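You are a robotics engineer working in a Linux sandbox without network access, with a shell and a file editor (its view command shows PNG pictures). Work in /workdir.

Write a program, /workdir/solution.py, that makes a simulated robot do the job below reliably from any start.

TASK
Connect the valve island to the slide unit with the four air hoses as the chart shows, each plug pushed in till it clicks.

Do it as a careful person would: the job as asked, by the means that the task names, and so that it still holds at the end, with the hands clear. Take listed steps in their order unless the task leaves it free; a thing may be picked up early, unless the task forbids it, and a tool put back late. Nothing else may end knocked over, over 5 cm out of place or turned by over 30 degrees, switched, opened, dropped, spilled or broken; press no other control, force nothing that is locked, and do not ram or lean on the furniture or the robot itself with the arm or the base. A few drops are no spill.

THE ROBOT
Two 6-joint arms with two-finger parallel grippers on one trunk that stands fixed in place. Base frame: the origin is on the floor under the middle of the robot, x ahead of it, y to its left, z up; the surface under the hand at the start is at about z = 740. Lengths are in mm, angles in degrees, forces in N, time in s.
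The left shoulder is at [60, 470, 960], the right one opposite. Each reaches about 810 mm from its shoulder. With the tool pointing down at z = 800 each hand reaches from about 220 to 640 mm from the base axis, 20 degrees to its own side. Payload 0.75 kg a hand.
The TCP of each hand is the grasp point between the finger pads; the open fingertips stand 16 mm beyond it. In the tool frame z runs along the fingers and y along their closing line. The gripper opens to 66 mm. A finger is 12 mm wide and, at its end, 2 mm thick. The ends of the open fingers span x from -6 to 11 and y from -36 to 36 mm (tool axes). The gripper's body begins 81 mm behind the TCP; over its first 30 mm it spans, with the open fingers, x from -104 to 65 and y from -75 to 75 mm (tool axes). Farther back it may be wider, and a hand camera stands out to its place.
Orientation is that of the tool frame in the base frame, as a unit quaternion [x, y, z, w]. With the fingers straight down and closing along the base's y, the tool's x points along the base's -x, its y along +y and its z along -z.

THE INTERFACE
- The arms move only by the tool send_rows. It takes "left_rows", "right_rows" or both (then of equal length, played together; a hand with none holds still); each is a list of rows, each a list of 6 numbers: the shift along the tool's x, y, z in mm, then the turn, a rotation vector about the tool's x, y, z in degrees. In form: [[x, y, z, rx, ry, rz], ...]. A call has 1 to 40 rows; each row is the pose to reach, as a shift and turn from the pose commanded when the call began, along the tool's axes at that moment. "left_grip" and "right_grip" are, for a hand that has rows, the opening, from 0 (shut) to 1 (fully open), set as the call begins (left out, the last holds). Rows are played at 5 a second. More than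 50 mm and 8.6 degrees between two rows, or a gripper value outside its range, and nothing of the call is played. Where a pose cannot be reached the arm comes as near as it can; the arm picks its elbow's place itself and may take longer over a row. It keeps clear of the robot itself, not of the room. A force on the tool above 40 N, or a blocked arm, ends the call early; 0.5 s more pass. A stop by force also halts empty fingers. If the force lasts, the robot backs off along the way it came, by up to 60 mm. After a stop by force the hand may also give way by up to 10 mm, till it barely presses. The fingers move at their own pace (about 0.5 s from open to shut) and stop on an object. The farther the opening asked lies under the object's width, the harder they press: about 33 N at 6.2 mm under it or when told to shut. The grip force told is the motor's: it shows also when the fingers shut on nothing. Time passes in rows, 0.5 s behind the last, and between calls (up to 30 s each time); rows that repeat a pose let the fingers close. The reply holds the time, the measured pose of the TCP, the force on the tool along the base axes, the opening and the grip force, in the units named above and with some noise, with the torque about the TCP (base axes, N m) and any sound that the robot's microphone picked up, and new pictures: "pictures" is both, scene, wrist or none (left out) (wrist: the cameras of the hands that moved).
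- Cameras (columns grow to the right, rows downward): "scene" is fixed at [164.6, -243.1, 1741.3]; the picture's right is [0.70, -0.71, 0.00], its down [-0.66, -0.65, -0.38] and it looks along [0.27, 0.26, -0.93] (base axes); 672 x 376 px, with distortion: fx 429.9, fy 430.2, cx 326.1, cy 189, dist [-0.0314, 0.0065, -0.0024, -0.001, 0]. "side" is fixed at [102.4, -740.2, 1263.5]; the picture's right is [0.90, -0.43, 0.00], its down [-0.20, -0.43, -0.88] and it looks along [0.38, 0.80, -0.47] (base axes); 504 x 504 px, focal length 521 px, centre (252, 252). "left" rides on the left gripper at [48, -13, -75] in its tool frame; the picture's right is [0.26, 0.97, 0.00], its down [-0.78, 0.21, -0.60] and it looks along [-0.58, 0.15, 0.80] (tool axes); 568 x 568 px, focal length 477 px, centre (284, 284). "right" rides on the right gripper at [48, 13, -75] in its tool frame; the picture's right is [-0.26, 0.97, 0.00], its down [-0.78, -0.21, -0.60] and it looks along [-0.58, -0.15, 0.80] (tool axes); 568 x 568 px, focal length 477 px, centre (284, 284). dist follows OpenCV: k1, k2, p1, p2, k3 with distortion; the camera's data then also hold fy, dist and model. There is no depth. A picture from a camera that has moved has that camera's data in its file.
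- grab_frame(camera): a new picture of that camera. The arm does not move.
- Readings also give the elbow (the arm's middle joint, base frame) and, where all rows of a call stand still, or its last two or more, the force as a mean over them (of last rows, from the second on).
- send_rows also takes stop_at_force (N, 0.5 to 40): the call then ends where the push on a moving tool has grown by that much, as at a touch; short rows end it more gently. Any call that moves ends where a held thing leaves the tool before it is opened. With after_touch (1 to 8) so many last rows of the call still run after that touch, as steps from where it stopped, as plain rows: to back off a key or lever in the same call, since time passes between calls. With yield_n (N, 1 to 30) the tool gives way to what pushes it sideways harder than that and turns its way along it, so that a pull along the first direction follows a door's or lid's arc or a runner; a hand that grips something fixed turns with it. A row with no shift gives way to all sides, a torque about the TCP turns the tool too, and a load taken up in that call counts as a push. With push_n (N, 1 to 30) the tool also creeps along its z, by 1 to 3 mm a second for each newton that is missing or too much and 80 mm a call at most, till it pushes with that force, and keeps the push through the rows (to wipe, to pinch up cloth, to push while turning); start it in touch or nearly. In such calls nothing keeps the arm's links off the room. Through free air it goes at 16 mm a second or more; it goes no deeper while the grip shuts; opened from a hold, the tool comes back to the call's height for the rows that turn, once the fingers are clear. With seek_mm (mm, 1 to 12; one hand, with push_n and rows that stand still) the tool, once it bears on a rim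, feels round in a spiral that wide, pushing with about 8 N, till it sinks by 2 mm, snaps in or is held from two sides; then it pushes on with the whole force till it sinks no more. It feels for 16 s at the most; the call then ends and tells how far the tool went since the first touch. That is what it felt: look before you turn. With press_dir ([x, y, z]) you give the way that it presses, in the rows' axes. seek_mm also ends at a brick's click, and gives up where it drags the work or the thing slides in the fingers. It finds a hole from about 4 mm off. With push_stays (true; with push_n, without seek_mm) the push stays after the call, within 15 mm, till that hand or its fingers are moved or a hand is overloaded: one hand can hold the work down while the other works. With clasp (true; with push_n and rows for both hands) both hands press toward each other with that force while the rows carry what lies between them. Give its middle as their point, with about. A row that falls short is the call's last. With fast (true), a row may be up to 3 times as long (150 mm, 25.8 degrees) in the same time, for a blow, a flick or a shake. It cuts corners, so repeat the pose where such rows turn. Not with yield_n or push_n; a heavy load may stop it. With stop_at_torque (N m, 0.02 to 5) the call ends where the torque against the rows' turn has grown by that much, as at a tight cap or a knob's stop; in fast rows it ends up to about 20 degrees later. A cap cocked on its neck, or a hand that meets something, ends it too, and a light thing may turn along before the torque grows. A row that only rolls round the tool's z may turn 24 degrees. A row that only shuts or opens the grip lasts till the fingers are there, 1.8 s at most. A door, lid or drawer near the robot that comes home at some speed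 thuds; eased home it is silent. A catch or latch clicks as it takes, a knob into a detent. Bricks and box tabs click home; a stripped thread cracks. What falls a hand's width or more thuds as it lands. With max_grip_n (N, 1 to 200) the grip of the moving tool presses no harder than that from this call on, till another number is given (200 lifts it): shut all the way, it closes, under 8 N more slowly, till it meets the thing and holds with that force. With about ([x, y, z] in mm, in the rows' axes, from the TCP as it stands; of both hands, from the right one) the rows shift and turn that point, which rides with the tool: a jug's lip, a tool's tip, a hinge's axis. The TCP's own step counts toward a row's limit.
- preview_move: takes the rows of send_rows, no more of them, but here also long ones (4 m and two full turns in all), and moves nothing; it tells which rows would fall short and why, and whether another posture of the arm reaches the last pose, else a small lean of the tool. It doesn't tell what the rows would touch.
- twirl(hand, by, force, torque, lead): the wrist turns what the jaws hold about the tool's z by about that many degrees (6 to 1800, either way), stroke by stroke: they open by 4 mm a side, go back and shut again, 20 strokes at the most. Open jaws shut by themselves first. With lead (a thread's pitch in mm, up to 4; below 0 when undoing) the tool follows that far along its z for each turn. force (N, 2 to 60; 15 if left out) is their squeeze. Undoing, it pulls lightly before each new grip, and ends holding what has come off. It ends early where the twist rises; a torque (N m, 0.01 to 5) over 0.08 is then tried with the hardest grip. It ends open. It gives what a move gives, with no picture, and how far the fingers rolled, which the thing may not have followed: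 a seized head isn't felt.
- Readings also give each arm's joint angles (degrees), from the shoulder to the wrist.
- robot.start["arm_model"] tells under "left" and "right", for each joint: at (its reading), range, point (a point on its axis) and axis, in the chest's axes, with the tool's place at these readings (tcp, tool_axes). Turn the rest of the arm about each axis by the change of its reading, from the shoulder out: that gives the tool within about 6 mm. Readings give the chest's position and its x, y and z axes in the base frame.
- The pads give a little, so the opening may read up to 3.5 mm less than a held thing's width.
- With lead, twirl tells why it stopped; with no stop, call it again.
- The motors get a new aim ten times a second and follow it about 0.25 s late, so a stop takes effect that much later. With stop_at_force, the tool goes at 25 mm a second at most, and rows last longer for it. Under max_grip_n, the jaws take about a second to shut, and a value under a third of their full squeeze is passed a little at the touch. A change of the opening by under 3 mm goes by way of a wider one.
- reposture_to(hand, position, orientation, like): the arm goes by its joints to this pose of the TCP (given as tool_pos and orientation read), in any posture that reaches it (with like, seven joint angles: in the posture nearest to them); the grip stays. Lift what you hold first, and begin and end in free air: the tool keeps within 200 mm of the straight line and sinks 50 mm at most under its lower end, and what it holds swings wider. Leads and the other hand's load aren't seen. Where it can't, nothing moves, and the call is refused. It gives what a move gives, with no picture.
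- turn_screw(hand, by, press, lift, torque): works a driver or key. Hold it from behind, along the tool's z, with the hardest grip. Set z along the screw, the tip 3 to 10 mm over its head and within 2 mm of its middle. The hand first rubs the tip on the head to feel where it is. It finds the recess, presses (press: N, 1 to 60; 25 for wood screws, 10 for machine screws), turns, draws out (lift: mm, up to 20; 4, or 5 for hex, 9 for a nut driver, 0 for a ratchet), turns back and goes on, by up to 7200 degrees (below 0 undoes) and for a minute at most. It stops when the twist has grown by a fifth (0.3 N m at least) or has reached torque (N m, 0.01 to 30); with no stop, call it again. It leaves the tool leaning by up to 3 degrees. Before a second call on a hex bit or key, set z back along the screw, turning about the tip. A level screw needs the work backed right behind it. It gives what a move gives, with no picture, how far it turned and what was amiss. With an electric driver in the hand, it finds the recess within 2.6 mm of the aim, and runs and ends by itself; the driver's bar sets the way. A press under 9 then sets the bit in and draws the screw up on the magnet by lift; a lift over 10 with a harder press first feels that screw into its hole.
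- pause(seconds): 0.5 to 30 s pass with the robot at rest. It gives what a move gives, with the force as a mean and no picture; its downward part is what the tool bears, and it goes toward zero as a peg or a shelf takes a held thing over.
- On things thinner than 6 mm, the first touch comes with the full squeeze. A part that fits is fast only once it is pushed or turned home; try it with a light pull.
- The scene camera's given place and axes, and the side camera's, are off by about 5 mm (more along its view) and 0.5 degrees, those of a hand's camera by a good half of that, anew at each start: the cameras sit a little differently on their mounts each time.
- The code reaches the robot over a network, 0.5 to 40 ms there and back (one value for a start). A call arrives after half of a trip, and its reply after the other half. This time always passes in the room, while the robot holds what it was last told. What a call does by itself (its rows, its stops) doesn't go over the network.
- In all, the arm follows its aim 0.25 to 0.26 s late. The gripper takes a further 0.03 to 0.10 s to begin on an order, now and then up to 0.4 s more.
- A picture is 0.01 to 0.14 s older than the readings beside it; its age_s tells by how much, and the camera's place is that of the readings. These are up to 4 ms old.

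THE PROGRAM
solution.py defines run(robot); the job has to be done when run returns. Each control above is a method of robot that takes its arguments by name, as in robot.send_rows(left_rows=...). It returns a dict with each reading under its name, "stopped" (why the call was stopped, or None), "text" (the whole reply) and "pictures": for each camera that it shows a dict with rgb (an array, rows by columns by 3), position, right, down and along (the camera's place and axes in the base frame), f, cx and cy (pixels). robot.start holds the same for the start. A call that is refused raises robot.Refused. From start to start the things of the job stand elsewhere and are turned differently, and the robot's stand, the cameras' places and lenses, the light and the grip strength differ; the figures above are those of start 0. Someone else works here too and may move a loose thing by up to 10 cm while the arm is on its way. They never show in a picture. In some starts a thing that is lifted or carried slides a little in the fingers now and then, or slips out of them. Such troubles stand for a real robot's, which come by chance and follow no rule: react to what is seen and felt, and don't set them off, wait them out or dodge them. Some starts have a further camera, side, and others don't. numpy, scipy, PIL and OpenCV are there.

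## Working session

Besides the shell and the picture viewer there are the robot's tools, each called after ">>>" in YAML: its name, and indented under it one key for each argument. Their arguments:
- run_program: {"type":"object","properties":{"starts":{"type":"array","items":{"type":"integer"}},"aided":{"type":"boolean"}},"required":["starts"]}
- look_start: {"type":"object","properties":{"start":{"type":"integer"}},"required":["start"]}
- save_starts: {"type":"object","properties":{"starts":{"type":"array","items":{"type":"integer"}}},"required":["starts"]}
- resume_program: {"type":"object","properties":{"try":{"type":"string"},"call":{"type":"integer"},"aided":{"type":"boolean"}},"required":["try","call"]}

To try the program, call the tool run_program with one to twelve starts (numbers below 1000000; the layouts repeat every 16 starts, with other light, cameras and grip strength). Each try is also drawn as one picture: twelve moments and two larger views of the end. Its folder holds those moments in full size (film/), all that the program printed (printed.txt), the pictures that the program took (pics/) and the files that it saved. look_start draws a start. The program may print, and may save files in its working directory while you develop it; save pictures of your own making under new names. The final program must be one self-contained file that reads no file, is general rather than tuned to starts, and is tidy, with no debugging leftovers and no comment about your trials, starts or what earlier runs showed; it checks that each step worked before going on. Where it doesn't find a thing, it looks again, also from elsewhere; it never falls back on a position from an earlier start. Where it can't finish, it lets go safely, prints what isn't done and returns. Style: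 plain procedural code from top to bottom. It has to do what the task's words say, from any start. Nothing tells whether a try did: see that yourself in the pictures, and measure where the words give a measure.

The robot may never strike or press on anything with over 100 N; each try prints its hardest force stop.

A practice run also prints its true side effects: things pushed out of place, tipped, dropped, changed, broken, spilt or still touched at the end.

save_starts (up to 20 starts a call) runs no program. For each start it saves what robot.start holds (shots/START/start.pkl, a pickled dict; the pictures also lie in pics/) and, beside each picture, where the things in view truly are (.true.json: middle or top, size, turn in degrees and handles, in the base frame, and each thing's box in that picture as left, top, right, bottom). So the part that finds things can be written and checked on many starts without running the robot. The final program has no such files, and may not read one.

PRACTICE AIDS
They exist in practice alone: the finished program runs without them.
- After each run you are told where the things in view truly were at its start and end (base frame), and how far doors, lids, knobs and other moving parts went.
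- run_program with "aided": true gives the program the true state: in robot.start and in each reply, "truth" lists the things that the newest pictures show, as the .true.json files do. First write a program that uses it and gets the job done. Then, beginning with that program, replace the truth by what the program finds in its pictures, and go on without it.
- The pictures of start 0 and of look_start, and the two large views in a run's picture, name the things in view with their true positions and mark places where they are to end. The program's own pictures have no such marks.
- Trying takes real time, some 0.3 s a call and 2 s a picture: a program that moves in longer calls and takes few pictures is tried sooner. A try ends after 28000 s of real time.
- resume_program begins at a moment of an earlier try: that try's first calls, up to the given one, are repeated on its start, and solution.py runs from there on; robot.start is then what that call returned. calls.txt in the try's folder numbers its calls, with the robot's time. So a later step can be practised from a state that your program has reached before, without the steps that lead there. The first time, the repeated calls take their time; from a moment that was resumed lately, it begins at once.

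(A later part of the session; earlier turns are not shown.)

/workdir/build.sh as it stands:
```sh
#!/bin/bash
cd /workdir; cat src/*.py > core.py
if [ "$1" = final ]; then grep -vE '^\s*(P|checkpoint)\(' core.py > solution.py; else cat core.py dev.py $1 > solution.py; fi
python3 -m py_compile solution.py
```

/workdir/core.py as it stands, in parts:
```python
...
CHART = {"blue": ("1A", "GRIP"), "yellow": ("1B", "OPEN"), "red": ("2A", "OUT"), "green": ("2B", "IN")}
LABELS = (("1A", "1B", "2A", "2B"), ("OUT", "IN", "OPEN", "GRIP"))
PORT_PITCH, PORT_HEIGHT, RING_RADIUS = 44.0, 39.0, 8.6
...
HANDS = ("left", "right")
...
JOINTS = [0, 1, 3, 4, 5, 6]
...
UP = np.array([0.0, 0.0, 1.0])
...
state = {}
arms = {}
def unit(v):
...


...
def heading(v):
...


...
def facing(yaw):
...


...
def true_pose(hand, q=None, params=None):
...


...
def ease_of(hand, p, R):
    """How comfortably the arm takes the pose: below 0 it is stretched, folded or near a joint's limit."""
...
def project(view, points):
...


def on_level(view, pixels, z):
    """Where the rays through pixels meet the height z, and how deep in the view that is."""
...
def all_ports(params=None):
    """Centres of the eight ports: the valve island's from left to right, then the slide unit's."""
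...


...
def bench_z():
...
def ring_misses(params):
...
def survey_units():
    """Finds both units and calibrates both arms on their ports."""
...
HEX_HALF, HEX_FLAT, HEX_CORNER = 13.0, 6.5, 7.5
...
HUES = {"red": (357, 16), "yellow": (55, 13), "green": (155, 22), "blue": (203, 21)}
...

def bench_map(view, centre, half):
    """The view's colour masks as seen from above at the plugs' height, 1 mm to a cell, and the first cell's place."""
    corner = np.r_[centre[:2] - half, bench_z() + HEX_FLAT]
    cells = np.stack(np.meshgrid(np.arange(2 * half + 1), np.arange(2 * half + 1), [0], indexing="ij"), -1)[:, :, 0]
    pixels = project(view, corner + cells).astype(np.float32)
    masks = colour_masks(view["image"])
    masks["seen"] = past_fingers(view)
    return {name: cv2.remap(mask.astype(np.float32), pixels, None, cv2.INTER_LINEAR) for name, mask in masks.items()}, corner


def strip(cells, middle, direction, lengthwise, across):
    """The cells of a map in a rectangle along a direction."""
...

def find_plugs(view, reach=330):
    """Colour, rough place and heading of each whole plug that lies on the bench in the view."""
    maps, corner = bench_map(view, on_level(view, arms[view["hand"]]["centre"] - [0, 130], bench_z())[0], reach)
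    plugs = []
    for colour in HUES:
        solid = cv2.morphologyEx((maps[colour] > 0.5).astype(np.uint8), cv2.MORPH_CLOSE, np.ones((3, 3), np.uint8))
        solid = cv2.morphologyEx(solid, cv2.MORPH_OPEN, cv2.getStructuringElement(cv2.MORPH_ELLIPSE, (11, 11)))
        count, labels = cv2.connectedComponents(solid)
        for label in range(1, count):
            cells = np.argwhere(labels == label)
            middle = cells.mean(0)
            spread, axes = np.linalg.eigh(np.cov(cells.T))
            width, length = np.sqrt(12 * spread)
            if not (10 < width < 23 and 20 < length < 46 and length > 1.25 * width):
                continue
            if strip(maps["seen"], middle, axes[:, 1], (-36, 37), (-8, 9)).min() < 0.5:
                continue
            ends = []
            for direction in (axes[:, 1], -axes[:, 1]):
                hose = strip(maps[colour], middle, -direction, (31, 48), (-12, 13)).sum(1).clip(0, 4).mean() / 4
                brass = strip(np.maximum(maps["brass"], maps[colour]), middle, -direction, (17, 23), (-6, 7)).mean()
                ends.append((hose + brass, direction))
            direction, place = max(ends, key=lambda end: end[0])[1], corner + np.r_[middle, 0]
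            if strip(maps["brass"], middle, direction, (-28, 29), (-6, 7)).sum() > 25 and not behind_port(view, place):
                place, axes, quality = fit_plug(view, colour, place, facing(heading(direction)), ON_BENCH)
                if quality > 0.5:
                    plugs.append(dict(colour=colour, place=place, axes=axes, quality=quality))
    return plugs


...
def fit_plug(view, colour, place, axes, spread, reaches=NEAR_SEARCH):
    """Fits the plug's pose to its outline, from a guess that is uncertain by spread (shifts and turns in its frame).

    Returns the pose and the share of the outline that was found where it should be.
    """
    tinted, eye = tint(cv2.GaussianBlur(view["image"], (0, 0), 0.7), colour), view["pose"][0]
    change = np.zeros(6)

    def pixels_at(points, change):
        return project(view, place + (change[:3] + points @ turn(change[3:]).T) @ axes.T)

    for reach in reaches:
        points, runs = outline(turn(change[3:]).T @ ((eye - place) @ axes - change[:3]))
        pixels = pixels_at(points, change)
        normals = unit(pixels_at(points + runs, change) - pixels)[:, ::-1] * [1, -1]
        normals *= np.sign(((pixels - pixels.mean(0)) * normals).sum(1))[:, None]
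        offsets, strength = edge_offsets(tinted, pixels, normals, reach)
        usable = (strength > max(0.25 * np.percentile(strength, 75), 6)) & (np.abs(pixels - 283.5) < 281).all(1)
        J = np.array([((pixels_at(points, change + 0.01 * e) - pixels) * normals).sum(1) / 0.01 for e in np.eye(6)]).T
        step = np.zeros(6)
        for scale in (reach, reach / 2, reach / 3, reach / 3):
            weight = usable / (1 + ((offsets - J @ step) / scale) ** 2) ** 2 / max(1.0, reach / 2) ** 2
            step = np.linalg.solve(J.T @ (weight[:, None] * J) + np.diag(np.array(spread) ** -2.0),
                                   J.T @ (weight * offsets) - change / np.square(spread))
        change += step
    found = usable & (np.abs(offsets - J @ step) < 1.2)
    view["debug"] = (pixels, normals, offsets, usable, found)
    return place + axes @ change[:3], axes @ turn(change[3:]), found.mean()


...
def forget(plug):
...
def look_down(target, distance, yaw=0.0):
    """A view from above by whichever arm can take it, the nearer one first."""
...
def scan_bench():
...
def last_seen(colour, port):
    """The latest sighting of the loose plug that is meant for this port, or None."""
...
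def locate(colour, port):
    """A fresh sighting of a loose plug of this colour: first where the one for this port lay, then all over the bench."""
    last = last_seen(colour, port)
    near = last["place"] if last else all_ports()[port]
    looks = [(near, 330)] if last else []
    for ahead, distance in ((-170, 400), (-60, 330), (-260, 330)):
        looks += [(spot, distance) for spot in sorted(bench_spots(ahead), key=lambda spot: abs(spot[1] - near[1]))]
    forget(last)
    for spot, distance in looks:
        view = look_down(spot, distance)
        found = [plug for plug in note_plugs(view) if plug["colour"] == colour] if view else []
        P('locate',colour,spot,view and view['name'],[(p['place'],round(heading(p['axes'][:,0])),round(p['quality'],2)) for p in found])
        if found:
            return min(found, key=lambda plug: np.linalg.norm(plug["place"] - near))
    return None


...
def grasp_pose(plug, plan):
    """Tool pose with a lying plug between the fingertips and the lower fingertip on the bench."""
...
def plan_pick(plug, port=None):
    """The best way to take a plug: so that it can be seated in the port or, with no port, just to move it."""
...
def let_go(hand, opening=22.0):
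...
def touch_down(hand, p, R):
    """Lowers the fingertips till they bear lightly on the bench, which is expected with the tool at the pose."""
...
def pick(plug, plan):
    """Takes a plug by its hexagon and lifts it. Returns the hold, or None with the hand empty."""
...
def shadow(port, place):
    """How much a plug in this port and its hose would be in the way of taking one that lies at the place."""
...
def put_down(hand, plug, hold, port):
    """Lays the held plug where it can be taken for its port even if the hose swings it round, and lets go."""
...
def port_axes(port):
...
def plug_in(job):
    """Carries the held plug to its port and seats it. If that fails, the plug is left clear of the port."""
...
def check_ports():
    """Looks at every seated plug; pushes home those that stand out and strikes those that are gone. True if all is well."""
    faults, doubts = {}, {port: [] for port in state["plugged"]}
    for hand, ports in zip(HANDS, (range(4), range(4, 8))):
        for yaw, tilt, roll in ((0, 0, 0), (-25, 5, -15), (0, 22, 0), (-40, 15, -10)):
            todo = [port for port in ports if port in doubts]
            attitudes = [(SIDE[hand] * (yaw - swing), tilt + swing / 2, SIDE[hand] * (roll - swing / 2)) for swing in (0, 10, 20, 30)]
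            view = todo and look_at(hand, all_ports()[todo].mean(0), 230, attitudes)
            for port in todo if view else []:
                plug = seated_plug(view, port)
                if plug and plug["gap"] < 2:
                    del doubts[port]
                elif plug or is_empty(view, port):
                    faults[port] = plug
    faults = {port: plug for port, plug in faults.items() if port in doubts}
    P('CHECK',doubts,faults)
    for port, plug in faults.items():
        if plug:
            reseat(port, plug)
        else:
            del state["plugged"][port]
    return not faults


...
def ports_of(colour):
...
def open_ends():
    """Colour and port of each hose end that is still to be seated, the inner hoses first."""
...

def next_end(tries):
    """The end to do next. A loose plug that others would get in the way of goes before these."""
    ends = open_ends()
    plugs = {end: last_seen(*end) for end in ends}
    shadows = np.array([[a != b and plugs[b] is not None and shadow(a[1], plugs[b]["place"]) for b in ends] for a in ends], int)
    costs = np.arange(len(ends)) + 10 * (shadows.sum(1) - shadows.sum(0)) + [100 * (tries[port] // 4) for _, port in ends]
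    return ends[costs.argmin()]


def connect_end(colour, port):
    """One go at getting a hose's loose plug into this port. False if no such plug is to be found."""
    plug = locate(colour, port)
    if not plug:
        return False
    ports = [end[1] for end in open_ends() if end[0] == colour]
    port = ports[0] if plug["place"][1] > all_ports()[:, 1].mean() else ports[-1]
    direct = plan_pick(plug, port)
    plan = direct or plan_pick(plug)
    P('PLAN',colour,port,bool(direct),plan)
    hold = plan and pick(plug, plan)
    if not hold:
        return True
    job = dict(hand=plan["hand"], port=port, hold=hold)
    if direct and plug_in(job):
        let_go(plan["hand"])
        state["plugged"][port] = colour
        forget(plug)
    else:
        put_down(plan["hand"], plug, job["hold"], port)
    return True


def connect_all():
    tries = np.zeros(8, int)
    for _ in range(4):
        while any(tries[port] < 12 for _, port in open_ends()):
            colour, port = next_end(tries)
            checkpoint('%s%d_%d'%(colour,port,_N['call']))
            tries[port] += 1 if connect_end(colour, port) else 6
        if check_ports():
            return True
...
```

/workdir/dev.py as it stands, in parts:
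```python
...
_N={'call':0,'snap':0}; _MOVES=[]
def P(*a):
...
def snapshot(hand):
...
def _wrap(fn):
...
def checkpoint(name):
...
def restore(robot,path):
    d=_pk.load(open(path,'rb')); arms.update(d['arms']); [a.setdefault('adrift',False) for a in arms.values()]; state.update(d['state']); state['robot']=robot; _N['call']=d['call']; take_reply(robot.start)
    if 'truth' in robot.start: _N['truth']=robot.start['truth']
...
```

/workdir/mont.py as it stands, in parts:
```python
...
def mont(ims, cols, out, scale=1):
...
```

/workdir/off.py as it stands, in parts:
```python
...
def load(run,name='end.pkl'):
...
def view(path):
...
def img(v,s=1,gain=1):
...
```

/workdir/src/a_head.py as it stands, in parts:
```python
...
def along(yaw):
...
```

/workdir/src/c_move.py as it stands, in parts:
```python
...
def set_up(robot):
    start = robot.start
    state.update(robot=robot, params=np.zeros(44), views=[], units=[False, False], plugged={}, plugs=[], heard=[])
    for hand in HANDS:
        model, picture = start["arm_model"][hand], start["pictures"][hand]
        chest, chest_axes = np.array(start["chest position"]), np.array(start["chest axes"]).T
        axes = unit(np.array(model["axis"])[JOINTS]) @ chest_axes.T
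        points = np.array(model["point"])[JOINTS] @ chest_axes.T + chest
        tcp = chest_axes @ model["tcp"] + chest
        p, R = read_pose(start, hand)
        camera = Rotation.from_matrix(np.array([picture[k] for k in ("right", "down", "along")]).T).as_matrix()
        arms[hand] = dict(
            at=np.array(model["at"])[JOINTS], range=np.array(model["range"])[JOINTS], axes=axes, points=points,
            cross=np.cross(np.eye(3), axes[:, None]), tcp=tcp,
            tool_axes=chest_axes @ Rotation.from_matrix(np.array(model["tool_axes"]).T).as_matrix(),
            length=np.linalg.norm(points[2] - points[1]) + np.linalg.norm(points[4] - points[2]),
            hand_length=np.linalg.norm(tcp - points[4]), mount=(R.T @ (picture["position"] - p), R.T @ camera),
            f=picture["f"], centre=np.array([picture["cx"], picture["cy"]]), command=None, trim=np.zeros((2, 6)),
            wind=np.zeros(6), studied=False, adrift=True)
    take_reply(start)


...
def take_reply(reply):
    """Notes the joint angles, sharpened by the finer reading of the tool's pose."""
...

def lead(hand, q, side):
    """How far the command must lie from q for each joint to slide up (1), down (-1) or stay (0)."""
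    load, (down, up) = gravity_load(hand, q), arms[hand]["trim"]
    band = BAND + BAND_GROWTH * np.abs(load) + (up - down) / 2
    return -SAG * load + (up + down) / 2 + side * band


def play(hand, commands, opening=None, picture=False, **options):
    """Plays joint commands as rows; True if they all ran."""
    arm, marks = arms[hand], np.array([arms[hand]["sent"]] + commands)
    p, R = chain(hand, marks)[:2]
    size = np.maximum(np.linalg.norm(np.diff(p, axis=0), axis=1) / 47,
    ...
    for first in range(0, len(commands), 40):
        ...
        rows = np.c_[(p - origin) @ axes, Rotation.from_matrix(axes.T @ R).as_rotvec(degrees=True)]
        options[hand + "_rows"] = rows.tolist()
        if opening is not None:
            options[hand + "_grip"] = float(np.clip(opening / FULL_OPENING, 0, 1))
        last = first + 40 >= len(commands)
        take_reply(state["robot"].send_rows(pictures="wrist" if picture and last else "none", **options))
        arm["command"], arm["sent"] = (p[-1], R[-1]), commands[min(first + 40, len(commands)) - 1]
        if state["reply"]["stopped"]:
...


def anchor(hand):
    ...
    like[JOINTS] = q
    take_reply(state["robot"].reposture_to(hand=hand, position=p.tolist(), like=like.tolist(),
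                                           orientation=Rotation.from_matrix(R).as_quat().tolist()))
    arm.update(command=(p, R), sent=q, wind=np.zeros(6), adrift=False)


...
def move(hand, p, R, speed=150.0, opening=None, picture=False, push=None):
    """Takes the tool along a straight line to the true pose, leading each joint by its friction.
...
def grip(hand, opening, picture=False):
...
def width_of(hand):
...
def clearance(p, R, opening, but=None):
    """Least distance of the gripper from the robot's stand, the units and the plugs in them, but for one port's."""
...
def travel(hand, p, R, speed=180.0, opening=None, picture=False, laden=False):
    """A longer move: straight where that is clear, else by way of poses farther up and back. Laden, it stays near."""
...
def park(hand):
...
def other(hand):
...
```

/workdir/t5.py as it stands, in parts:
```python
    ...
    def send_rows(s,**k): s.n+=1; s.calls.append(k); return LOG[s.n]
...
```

View /workdir/v/a.png

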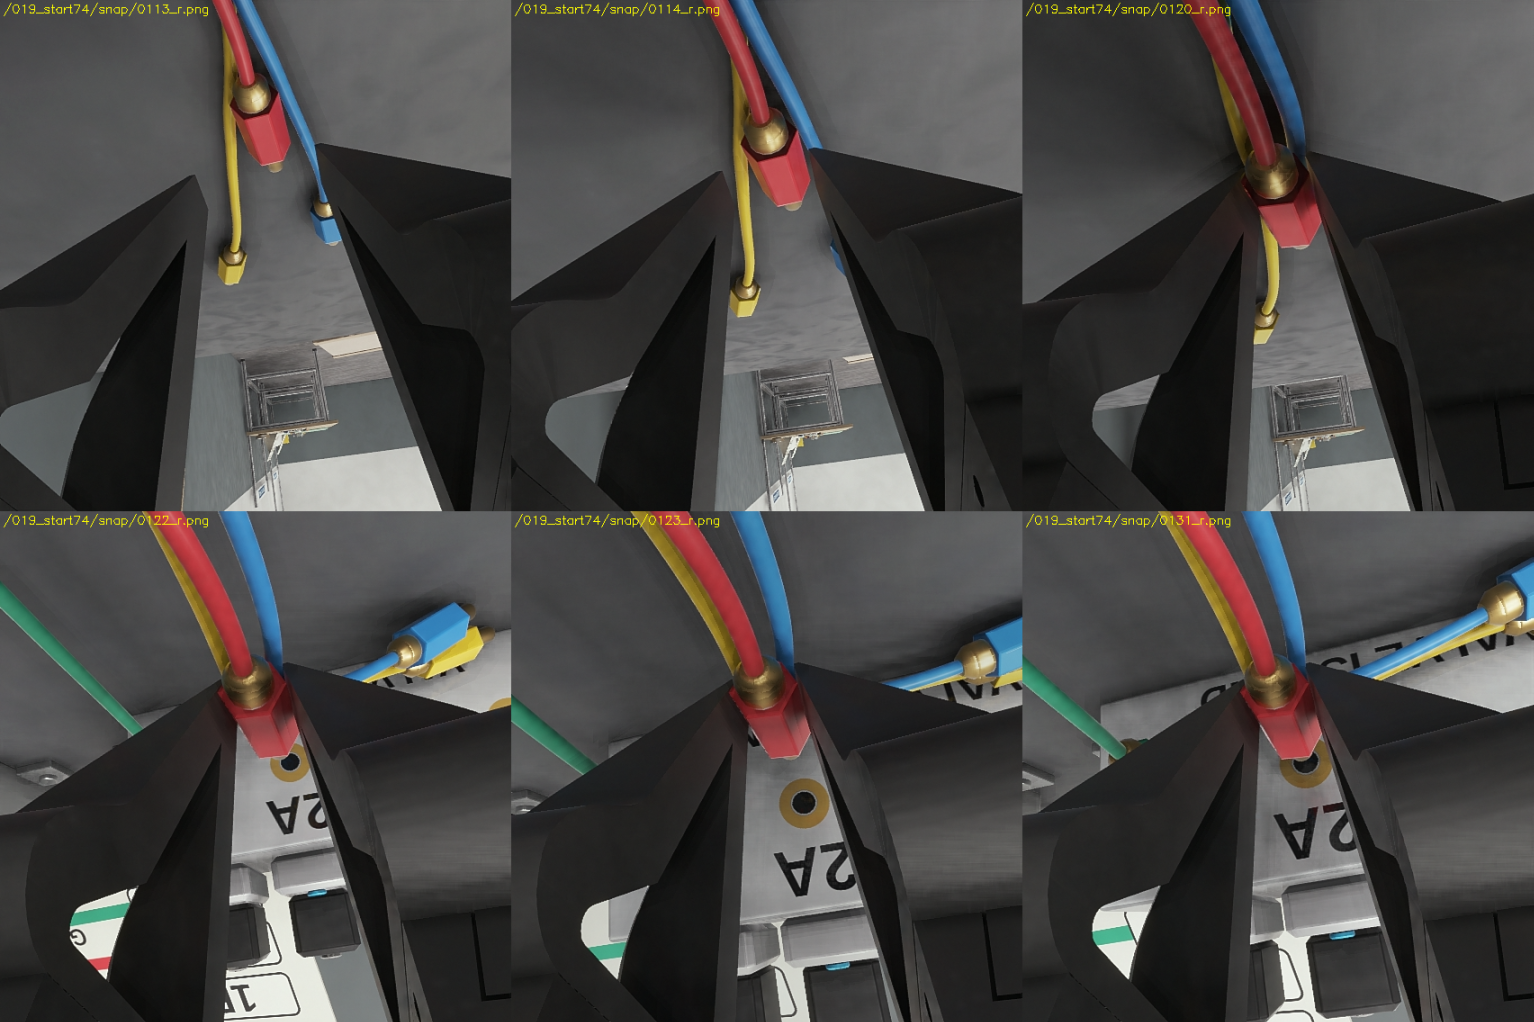

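View /workdir/v/b.png

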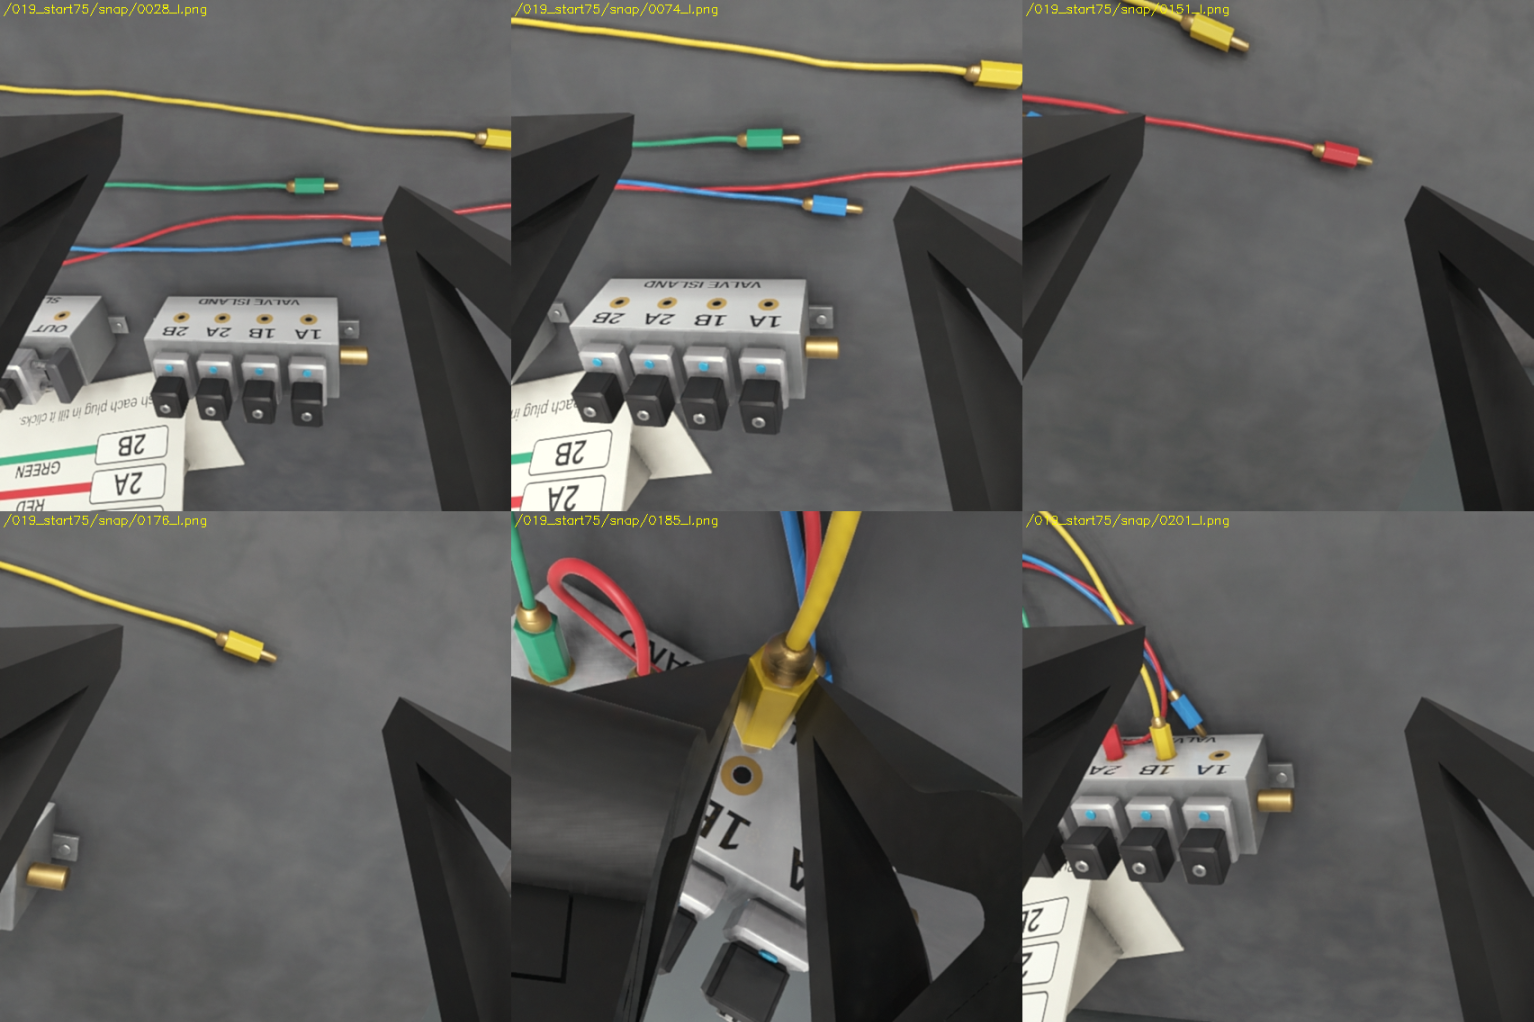

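```bash
cd /workdir && cat src/*.py > core.py && cat > t26.py <<'E'
from off import *
import re
for run in sorted(glob.glob('runs/01[89]_*')):
    load(run[5:]); L=open(run+'/out.txt').read().split('\n'); o=[]
    for i,l in enumerate(L):
        m=re.search(r'locate (\w+) \[.*?\] (\d+_\w) \[\(',l)
        if m and 'None' not in L[i+1]:
            v=view(run+'/snap/'+m.group(2)); state['params']=v['params']; state['plugged']=v['plugged']
            for p in find_plugs(v):
                if p['colour']!=m.group(1): continue
                maps,corner=bench_map(v,p['place'],40)
                oth=sum(maps[c] for c in HUES if c!=p['colour'])
                s=strip(oth,np.array([40.,40]),p['axes'][:2,0],(-8,9),(-20,21)).mean(0)
                near=[k-20 for k in np.flatnonzero(s>0.25)]
                if near: o.append('%s %s %s'%(m.group(2),p['colour'],[int(x) for x in near]))
    print(run[5:],o)
E
time python3 t26.py
```

```text
018_start64 []
018_start65 []
018_start67 ['0035_l red [-20, -19, -18, -17, -16]', '0088_r blue [17, 18, 19, 20]']
018_start69 ['0036_l red [-18, -17, -16, -15, -14, -13, -12]']
018_start70 ['0035_l red [-20, -19, -18, -17, -16, -15, -14]']
018_start71 []
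019_start66 []
019_start68 ['0059_l red [-20, -19, -18, -17, -16, -15, -14, -13, -12, 10, 11, 12, 13, 14, 15]', '0101_r blue [8, 9, 10, 11, 12, 13]']
019_start72 ['0049_r blue [10, 11, 12, 13, 14, 15]', '0077_l yellow [-20]', '0131_r green [-20]']
019_start73 ['0056_r red [12, 13, 14, 15, 16, 17]']
019_start74 ['0111_l red [-13, -12, -11, -10, 9, 10, 11, 12, 13, 14]', '0178_l blue [-20, -19, -18, -17, -16, -15, -14, -13, -12, -11, -10, -9, -8]']
019_start75 []
019_start76 []
019_start77 ['0048_r red [-20, -19, -18, -17, 20]']
019_start78 ['0148_l yellow [-20, -19, -18, -17, -16, -15, -14, -13]']
019_start79 ['0036_l red [14, 15, 16, 17, 18]', '0087_l green [-13, -12, -11, -10, -9, -8]']
real	0m11.767s
user	0m11.636s
sys	0m1.427s
```

```bash
cd /workdir && python3 - <<'E'
import glob,os,subprocess
fs=[]
for run,c in (('019_start68',59),('019_start68',101),('019_start72',49),('019_start79',87),('019_start73',56)):
    s=sorted(glob.glob('runs/%s/snap/*.png'%run)); i=[k for k,f in enumerate(s) if int(os.path.basename(f)[:4])==c][0]
    fs+=[s[i],s[i+3],s[i+4]]
subprocess.run(['python3','mont.py','v/a.png','6','0.5']+fs)
E
```

```text
(no output)
```

View /workdir/v/a.png

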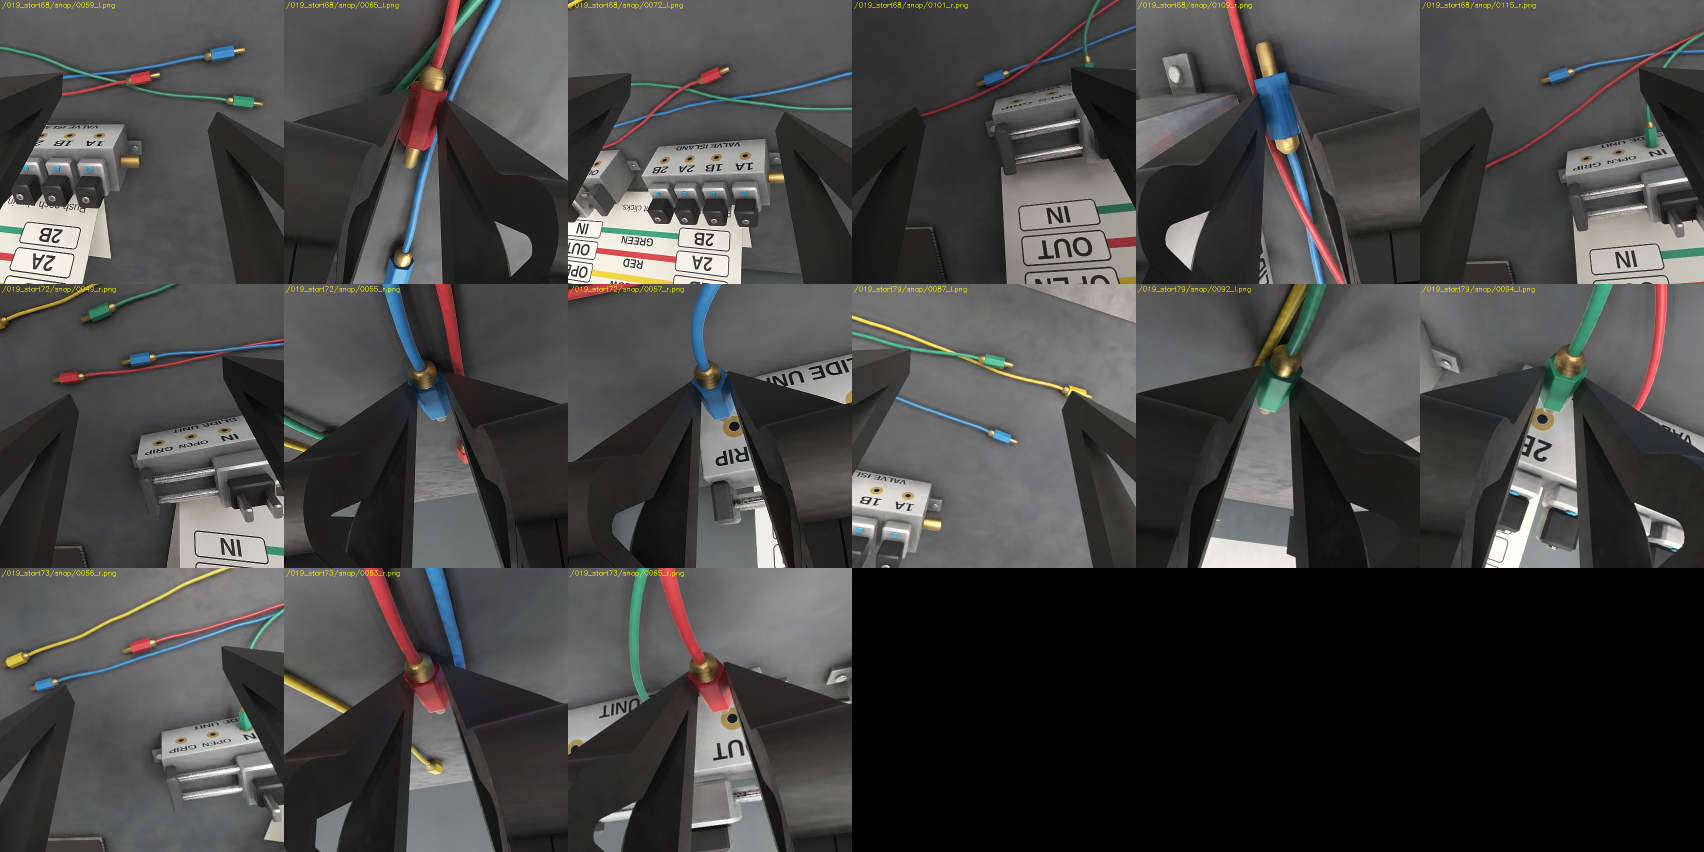

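```bash
cd /workdir && cp -r src src_v1 && python3 - <<'E'
import re
def sub(f,a,b):
    s=open('src/'+f).read(); assert s.count(a)==1,(f,a,s.count(a)); open('src/'+f,'w').write(s.replace(a,b))
sub('c_move.py','''def lead(hand, q, side):''','''def call(control, **arguments):
    """Calls one of the robot's controls and notes the reply; False if it is refused."""
    try:
        take_reply(getattr(state["robot"], control)(**arguments))
    except state["robot"].Refused as refusal:
        print(f"{control} was refused: {refusal}")
        return False
    return True


def lead(hand, q, side):''')
sub('c_move.py','''        take_reply(state["robot"].send_rows(pictures="wrist" if picture and last else "none", **options))
''','''        if not call("send_rows", pictures="wrist" if picture and last else "none", **options):
            return False
''')
sub('c_move.py','def play(hand, commands, opening=None, picture=False, **options):','def play(hand, commands, opening=None, picture=False):')
sub('c_move.py','''        options[hand + "_rows"] = rows.tolist()
''','''        options = {hand + "_rows": rows.tolist()}
''')
sub('c_move.py','''    take_reply(state["robot"].reposture_to(hand=hand, position=p.tolist(), like=like.tolist(),
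                                           orientation=Rotation.from_matrix(R).as_quat().tolist()))
    arm.update(command=(p, R), sent=q, wind=np.zeros(6), adrift=False)
''','''    orientation = Rotation.from_matrix(R).as_quat().tolist()
    if call("reposture_to", hand=hand, position=p.tolist(), orientation=orientation, like=like.tolist()):
        arm.update(command=(p, R), sent=q, wind=np.zeros(6), adrift=False)
''')
sub('c_move.py','''centre=np.array([picture["cx"], picture["cy"]]), command=None, trim=np.zeros((2, 6)),
            wind=np.zeros(6), studied=False, adrift=True)''','''centre=np.array([picture["cx"], picture["cy"]]), trim=np.zeros((2, 6)),
            command=(p, R), sent=np.array(start[hand + "_joint angles"], float)[JOINTS], wind=np.zeros(6),
            studied=False, adrift=True)''')
sub('e_plug.py','''def bench_map(view, centre, half):
    """The view's colour masks as seen from above at the plugs' height, 1 mm to a cell, and the first cell's place."""
    corner = np.r_[centre[:2] - half, bench_z() + HEX_FLAT]''','''def bench_map(view, centre, half, height):
    """The view's colour masks from above at a height over the bench, 1 mm to a cell, and the first cell's place."""
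    corner = np.r_[centre[:2] - half, bench_z() + height]''')
sub('e_plug.py','''def find_plugs(view, reach=330):
    """Colour, rough place and heading of each whole plug that lies on the bench in the view."""
    maps, corner = bench_map(view, on_level(view, arms[view["hand"]]["centre"] - [0, 130], bench_z())[0], reach)
''','''def is_crowded(maps, colour, middle, direction):
    """Whether something of another colour lies where the fingers would close on a piece of this one."""
    others = sum(strip(maps[name], middle, direction, (-9, 10), (-13, 14)) for name in HUES if name != colour)
    return others.mean() > 0.03


def find_plugs(view):
    """Colour and pose of each whole plug that lies on the bench in the view."""
    centre = on_level(view, arms[view["hand"]]["centre"] - [0, 130], bench_z())[0]
    maps, corner = bench_map(view, centre, 330, HEX_FLAT)
''')
sub('e_plug.py','''plugs.append(dict(colour=colour, place=place, axes=axes, quality=quality))''','''crowded = is_crowded(maps, colour, middle, direction)
                    plugs.append(dict(colour=colour, place=place, axes=axes, crowded=crowded))''')
sub('e_plug.py','''    view["debug"] = (pixels, normals, offsets, usable, found)
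''','')
sub('f_scan.py',"round(p['quality'],2)","p['crowded']")
E
cat > src/g_tug.py <<'E'


# ---------------------------------------------------------------- dragging a plug out by its hose

HOSE_RADIUS, HOSE_LENGTH, HOSE_OPENING = 3.0, 595.0, 18.0


def hose_spots(view, colour, near):
    """Places and axes of the straight pieces of a hose that a view shows lying by themselves."""
    maps, corner = bench_map(view, near, 220, HOSE_RADIUS)
    cells, spots = np.argwhere(maps[colour] > 0.5), []
    for cell in cells[::25]:
        piece = cells[np.linalg.norm(cells - cell, axis=1) < 15]
        if len(piece) > 100:
            spread, axes = np.linalg.eigh(np.cov(piece.T))
            (width, length), middle = np.sqrt(12 * np.abs(spread)), piece.mean(0)
            seen = strip(maps["seen"], middle, axes[:, 1], (-9, 10), (-13, 14)).min() > 0.5
            if seen and width < 9 and length > 25 and not is_crowded(maps, colour, middle, axes[:, 1]):
                spots.append(dict(place=corner + np.r_[middle, 0], axes=facing(heading(axes[:, 1]))))
    return spots


def plan_drag(spots, colour, port, stuck):
    """Hand, grip pose and shift that drag the hose's end from where it is stuck toward open bench, or None."""
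    home = all_ports()[port] + port_axes(port) @ [-190, 100 if port < 4 else -100, 0]
    way, plans = unit((home - stuck) * [1, 1, 0]), []
    anchors = np.array([all_ports()[p] for p, seated in state["plugged"].items() if seated == colour]).reshape(-1, 3)
    for spot, length, swing in product(spots, (150, 110, 70), (0, 25, -25, 50, -50)):
        shift, from_plug = length * facing(swing) @ way, np.linalg.norm(spot["place"] - stuck)
        before, after = (np.linalg.norm(anchors - place, axis=1) for place in (spot["place"], spot["place"] + shift))
        if (before > 150).all() and (after < np.maximum(before, HOSE_LENGTH - 60 - 1.4 * from_plug)).all():
            plans.append((from_plug - length + abs(swing), spot, shift))
    for _, spot, shift in sorted(plans, key=lambda plan: plan[0])[:400]:
        for tilt, hand, twist in product((0, 15, -15, 30, -30), HANDS, (0, 180)):
            p, R = grasp_pose(spot, dict(tilt=tilt, roll=0, twist=twist, opening=HOSE_OPENING))
            if all(ease_of(hand, q, R) > 0.2 and clearance(q, R, HOSE_OPENING) > 8
                   for q in (p, p + shift, p - 45 * R[:, 2], p + shift - 45 * R[:, 2])):
                return hand, p, R, shift
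    return None


def drag_out(colour, port, stuck):
    """Takes a hose near a plug that cannot be taken itself, and drags that end into the open."""
    plan = None
    for ahead, distance in ((-40, 300), (-120, 380)):
        view = None if plan else look_down(stuck + [ahead, 0, 0], distance)
        plan = plan or (view and plan_drag(hose_spots(view, colour, stuck), colour, port, stuck))
    P('DRAG',colour,port,stuck,plan and (plan[0],plan[1],plan[2][:,2],plan[3]))
    if not plan:
        return
    hand, p, R, shift = plan
    park(other(hand))
    if not travel(hand, p - 45 * R[:, 2], R, opening=HOSE_OPENING):
        return
    if touch_down(hand, p, R) and grip(hand, 0, picture=True) and width_of(hand) > HOSE_RADIUS:
        P(' hose',width_of(hand),snapshot(hand)['name'])
        for place in (p + 20 * UP, p + shift + 20 * UP, p + shift + 3 * UP):
            if not move(hand, place, R, 70):
                break
        P(' dragged',width_of(hand),true_pose(hand)[0],np.array(state['reply'][hand+'_contact_force']))
    let_go(hand, HOSE_OPENING)
E
python3 - <<'E'
s=open('/workdir/src/i_run.py').read()
i=s.index('def next_end'); 
s=s[:i]+'''def next_end(tries):
    """The end to do next. A plug that others would get in the way of goes early, one among other hoses late."""
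    ends = open_ends()
    plugs = [last_seen(*end) for end in ends]
    shadows = np.array([[shadow(a[1], plug["place"]) if plug and a != b else 0 for b, plug in zip(ends, plugs)]
                        for a in ends])
    costs = np.arange(len(ends)) + 10 * (shadows.sum(1) - shadows.sum(0))
    costs += [15 if plug and plug["crowded"] else 0 for plug in plugs]
    costs += [100 * (tries[port] // 5) for _, port in ends]
    return ends[costs.argmin()]


def connect_end(colour, port, stubborn):
    """One go at getting a hose's loose plug into its port, or at least to a better place. False if it is not found."""
    last = last_seen(colour, port)
    plug = locate(colour, port)
    if not plug:
        drag_out(colour, port, last["place"] if last else all_ports()[port] - PORT_HEIGHT * UP)
        return False
    ports = [end[1] for end in open_ends() if end[0] == colour]
    port = ports[0] if plug["place"][1] > all_ports()[:, 1].mean() else ports[-1]
    direct = plan_pick(plug, port)
    plan = direct or plan_pick(plug)
    P('PLAN',colour,port,bool(direct),plan)
    if stubborn or not plan:
        drag_out(colour, port, plug["place"])
        return True
    hold = pick(plug, plan)
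    if not hold:
        return True
    job = dict(hand=plan["hand"], port=port, hold=hold)
    if direct and plug_in(job):
        let_go(plan["hand"])
        state["plugged"][port] = colour
        forget(plug)
    else:
        put_down(plan["hand"], plug, job["hold"], port)
    return True


def connect_all():
    """Seats every end, and returns the ports whose plugs the last check found amiss."""
    tries = np.zeros(8, int)
    for _ in range(4):
        while any(tries[port] < 15 for _, port in open_ends()):
            colour, port = next_end(tries)
            checkpoint('%s%d_%d'%(colour,port,_N['call']))
            tries[port] += 1 if connect_end(colour, port, stubborn=tries[port] % 5 == 3) else 5
        faults = check_ports()
        if not faults:
            break
    return faults


def run(robot):
    set_up(robot)
    faults = []
    if survey_units():
        P(state['params'][36:],np.std(ring_misses(state['params'])))
        scan_bench()
        faults = connect_all()
    else:
        print("The ports of the valve island and the slide unit could not be made out.")
    for hand in HANDS:
        park(hand)
    for colour in CHART:
        for port in ports_of(colour):
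            if port in faults or port not in state["plugged"]:
                print(f"Not done: the {colour} hose is not seated in {LABELS[port // 4][port % 4]}.")
    P('END',state['plugged'])
'''
open('/workdir/src/i_run.py','w').write(s)
s=open('/workdir/src/h_seat.py').read()
s=s.replace('''"""Looks at every seated plug; pushes home those that stand out and strikes those that are gone. True if all is well."""''','''"""Looks at every seated plug, pushes home those that stand out and strikes those that are gone. Returns both."""''').replace("    return not faults\n","    return list(faults)\n")
open('/workdir/src/h_seat.py','w').write(s)
s=open('/workdir/dev.py').read()
s=s.replace("state['robot']=robot; _N","[p.setdefault('crowded',False) for p in state['plugs']]; state['robot']=robot; _N")
open('/workdir/dev.py','w').write(s)
E
cat src/*.py > core.py; cat > t27.py <<'E'
from off import *
import time
ims=[]
for run,cp,sn,colour,port in (('019_start74','cp_yellow1_174.pkl','0175_l','yellow',1),('019_start74','cp_yellow1_259.pkl','0260_l','yellow',1),('019_start75','cp_blue0_201.pkl','0202_l','blue',0)):
    load(run,cp); v=view('runs/%s/snap/%s'%(run,sn)); t=time.time()
    stuck=last_seen(colour,port)['place']; sp=hose_spots(v,colour,stuck); pl=plan_drag(sp,colour,port,stuck)
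    print(stuck,len(sp),pl and (pl[0],pl[1],pl[2][:,2],pl[3]),time.time()-t)
    im=img(v,1,1.3)
    for s in sp: cv2.circle(im,tuple(project(v,s['place']).astype(int)),2,(255,0,255),-1)
    if pl:
        g=pl[1]+13*pl[2][:,2]; cv2.arrowedLine(im,tuple(project(v,g).astype(int)),tuple(project(v,g+pl[3]).astype(int)),(255,255,255),1)
    ims.append(im)
mont(ims,3,'v/a.png')
E
python3 t27.py
```

```text
[523.17  11.47 747.55] 19 None 2.3390138149261475
[522.48  13.31 747.53] 24 ('right', array([468.02, -81.25, 758.66]), array([ 0.5 , -0.05, -0.87]), array([-145.65,   35.85,    0.  ])) 0.5567324161529541
[548.66  18.7  744.69] 0 None 0.03379654884338379
```

View /workdir/v/a.png

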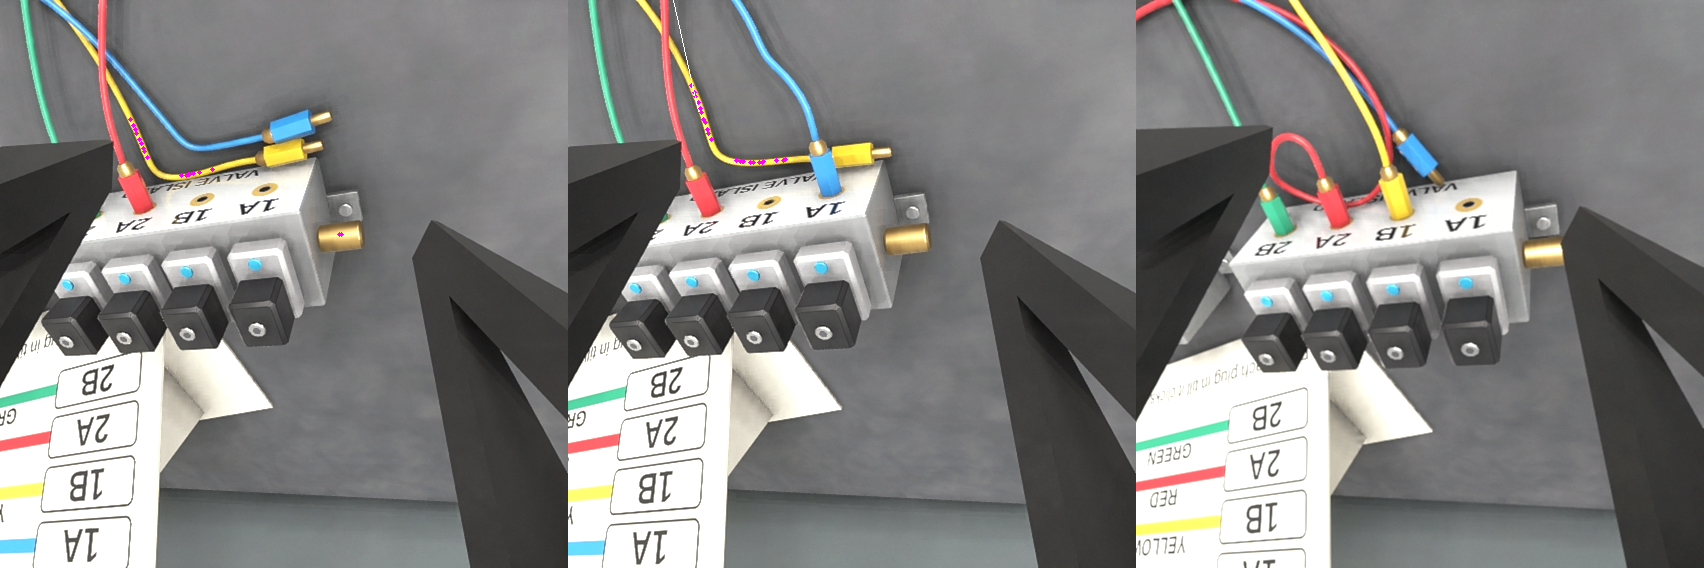

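```bash
cd /workdir && cat > src/g_tug.py <<'E'


# ---------------------------------------------------------------- dragging a plug out by its hose

HOSE_RADIUS, HOSE_LENGTH, HOSE_OPENING = 3.0, 595.0, 18.0


def hose_spots(view, colour, near):
    """Where a view shows straight pieces of a hose to grip. Beside another hose, one finger is set between the two."""
    maps, corner = bench_map(view, near, 260, HOSE_RADIUS)
    cells, spots = np.argwhere(maps[colour] > 0.5), []
    for cell in cells[::40]:
        piece = cells[np.linalg.norm(cells - cell, axis=1) < 15]
        if len(piece) < 100:
            continue
        spread, axes = np.linalg.eigh(np.cov(piece.T))
        (width, length), middle, direction = np.sqrt(12 * np.abs(spread)), piece.mean(0), axes[:, 1]
        right, left = neighbours(maps, colour, middle, direction)
        seen = strip(maps["seen"], middle, direction, (-9, 10), (-13, 14)).min() > 0.5
        aside = (int(right) - int(left)) * (HOSE_OPENING / 2 - HOSE_RADIUS + 0.5)
        place = corner + np.r_[middle, 0] + aside * along(heading(direction) + 90)
        if seen and width < 9 and length > 25 and not (left and right) and place[0] < all_ports()[:, 0].min():
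            spots.append(dict(place=place, axes=facing(heading(direction)), crowded=left or right))
    return spots


def drag_shifts(spots, colour, port, stuck):
    """Spots and shifts that leave the hose slack, first those that trail its plug nearest to open bench."""
    home, drags = all_ports()[port] + port_axes(port) @ [-190, 100 if port < 4 else -100, -PORT_HEIGHT], []
    anchors = all_ports()[[p for p, seated in state["plugged"].items() if seated == colour]]
    for spot, length, yaw in product(spots, (80, 120, 160), range(0, 360, 30)):
        goal, tail = spot["place"] + length * along(yaw), np.linalg.norm(stuck - spot["place"])
        before, after = (np.linalg.norm(anchors - place, axis=1) for place in (spot["place"], goal))
        slack = (before > 150).all() and (after < np.maximum(before, HOSE_LENGTH - 60 - 1.4 * tail)).all()
        if slack and np.linalg.norm(stuck - goal) > tail + 30:
            end = goal + tail * unit(stuck - goal)
            drags.append((np.linalg.norm(end - home) + tail / 3 + 40 * spot["crowded"], spot, goal - spot["place"]))
    return [drag[1:] for drag in sorted(drags, key=lambda drag: drag[0])]


def plan_drag(drags):
    """Hand, grip pose and shift of the first of the drags that an arm can make, or None."""
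    def is_free(hand, p, R):
        return all(ease_of(hand, q, R) > 0.2 and clearance(q, R, HOSE_OPENING) > 6 for q in (p, p - 45 * R[:, 2]))

    for spot, shift in drags:
        if "grips" not in spot:
            grips = [(hand, *grasp_pose(spot, dict(tilt=tilt, roll=0, twist=twist, opening=HOSE_OPENING)))
                     for tilt, hand, twist in product((0, 15, -15, 30, -30), HANDS, (0, 180))]
            spot["grips"] = [way for way in grips if is_free(*way)]
        for hand, p, R in spot["grips"]:
            if all(is_free(hand, p + share * shift, R) for share in (1, 0.25, 0.5)):
                return hand, p, R, shift
    return None


def drag_out(colour, port, stuck):
    """Takes the hose near a plug that cannot be taken itself, and drags that end into the open."""
    inward, spots = np.sign(all_ports()[:, 1].mean() - stuck[1]), []
    for aside, distance in ((0, 320), (130, 380)):
        view = look_down(np.array([all_ports()[port][0] - 150, stuck[1] + inward * aside, bench_z()]), distance)
        spots += hose_spots(view, colour, stuck) if view else []
    plan = plan_drag(drag_shifts(spots, colour, port, stuck))
    P('DRAG',colour,port,stuck,len(spots),plan and (plan[0],plan[1],plan[2][:,2],plan[3]))
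    if not plan:
        return
    hand, p, R, shift = plan
    park(other(hand))
    if not travel(hand, p - 45 * R[:, 2], R, opening=HOSE_OPENING):
        return
    if touch_down(hand, p, R) and grip(hand, 0, picture=True) and width_of(hand) > HOSE_RADIUS:
        P(' hose',width_of(hand),snapshot(hand)['name'])
        for place in (p + 20 * UP, p + shift + 20 * UP, p + shift + 3 * UP):
            if not move(hand, place, R, 70):
                break
        P(' dragged',width_of(hand),true_pose(hand)[0],np.array(state['reply'][hand+'_contact_force']))
    let_go(hand, HOSE_OPENING)
E
python3 - <<'E'
def sub(f,a,b):
    s=open('/workdir/src/'+f).read(); assert s.count(a)==1,(f,a,s.count(a)); open('/workdir/src/'+f,'w').write(s.replace(a,b))
sub('e_plug.py','''def is_crowded(maps, colour, middle, direction):
    """Whether something of another colour lies where the fingers would close on a piece of this one."""
    others = sum(strip(maps[name], middle, direction, (-9, 10), (-13, 14)) for name in HUES if name != colour)
    return others.mean() > 0.03
''','''def neighbours(maps, colour, middle, direction):
    """Whether another colour lies where fingers would close on a piece of this one: to its right, and to its left."""
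    others = sum(strip(maps[name], middle, direction, (-9, 10), (-13, 14)) for name in HUES if name != colour)
    return others[:, :13].mean() > 0.06, others[:, 14:].mean() > 0.06
''')
sub('e_plug.py','crowded = is_crowded(maps, colour, middle, direction)','crowded = any(neighbours(maps, colour, middle, direction))')
E
cat > exp11.py <<'E'
def _exp(robot):
    y=robot.start['left_tool_pos']
    restore(robot,open('/workdir/cp.txt').read().strip())
    P(connect_all())
    for hand in HANDS: park(hand)
    P('END',state['plugged'])
run=_wrap(_exp)
E
sed -i "s#open('/workdir/cp.txt').read().strip()#'/workdir/runs/019_start75/cp_blue0_201.pkl'#" exp11.py; ./build.sh exp11.py; tail -3 runs/019_start75/calls.txt | cut -c1-200
```

```text
240 624.2 s send_rows
241 627.8 s send_rows
242 631.3 s send_rows
```

>>> resume_program:
  try: "019_start75"
  call: 201

```text
start 75: the program ran to its end; ended at 1099 s after 206 calls; force stops 0; side effects: none; picture: runs/020_start75/film.png
truly, at the start (base frame, mm): blue air hose middle [520.0, -189.0, 743.0]; blue plug middle [506.0, 108.0, 746.0], turned -177.0 degrees; blue plug middle [536.0, -486.0, 746.0], turned -174.0 degrees; yellow air hose middle [369.0, -80.0, 743.0]; yellow plug middle [419.0, 213.0, 746.0], turned 167.0 degrees; yellow plug middle [321.0, -374.0, 746.0], turned 167.0 degrees; red air hose middle [500.0, -30.0, 743.0]; red plug middle [475.0, 265.0, 746.0], turned -178.0 degrees; red plug middle [550.0, -322.0, 746.0], turned -176.0 degrees; green air hose middle [441.0, -240.0, 743.0]; green plug middle [452.0, 57.0, 746.0], turned 174.0 degrees; green plug middle [430.0, -537.0, 746.0], turned 174.0 degrees
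truly, at the end (base frame, mm): blue air hose middle [431.0, -185.0, 750.0]; blue plug middle [552.0, 24.0, 747.0], turned 23.0 degrees; blue plug middle [567.0, -351.0, 780.0], turned -91.0 degrees; yellow air hose middle [430.0, -149.0, 756.0]; yellow plug middle [567.0, 7.0, 780.0], turned -88.0 degrees; yellow plug middle [567.0, -307.0, 780.0], turned 93.0 degrees; red air hose middle [497.0, -83.0, 755.0]; red plug middle [567.0, -37.0, 780.0], turned -90.0 degrees; red plug middle [567.0, -219.0, 780.0], turned -146.0 degrees; green air hose middle [418.0, -186.0, 756.0]; green plug middle [567.0, -81.0, 780.0], turned 24.0 degrees; green plug middle [567.0, -263.0, 780.0], turned 91.0 degrees
```

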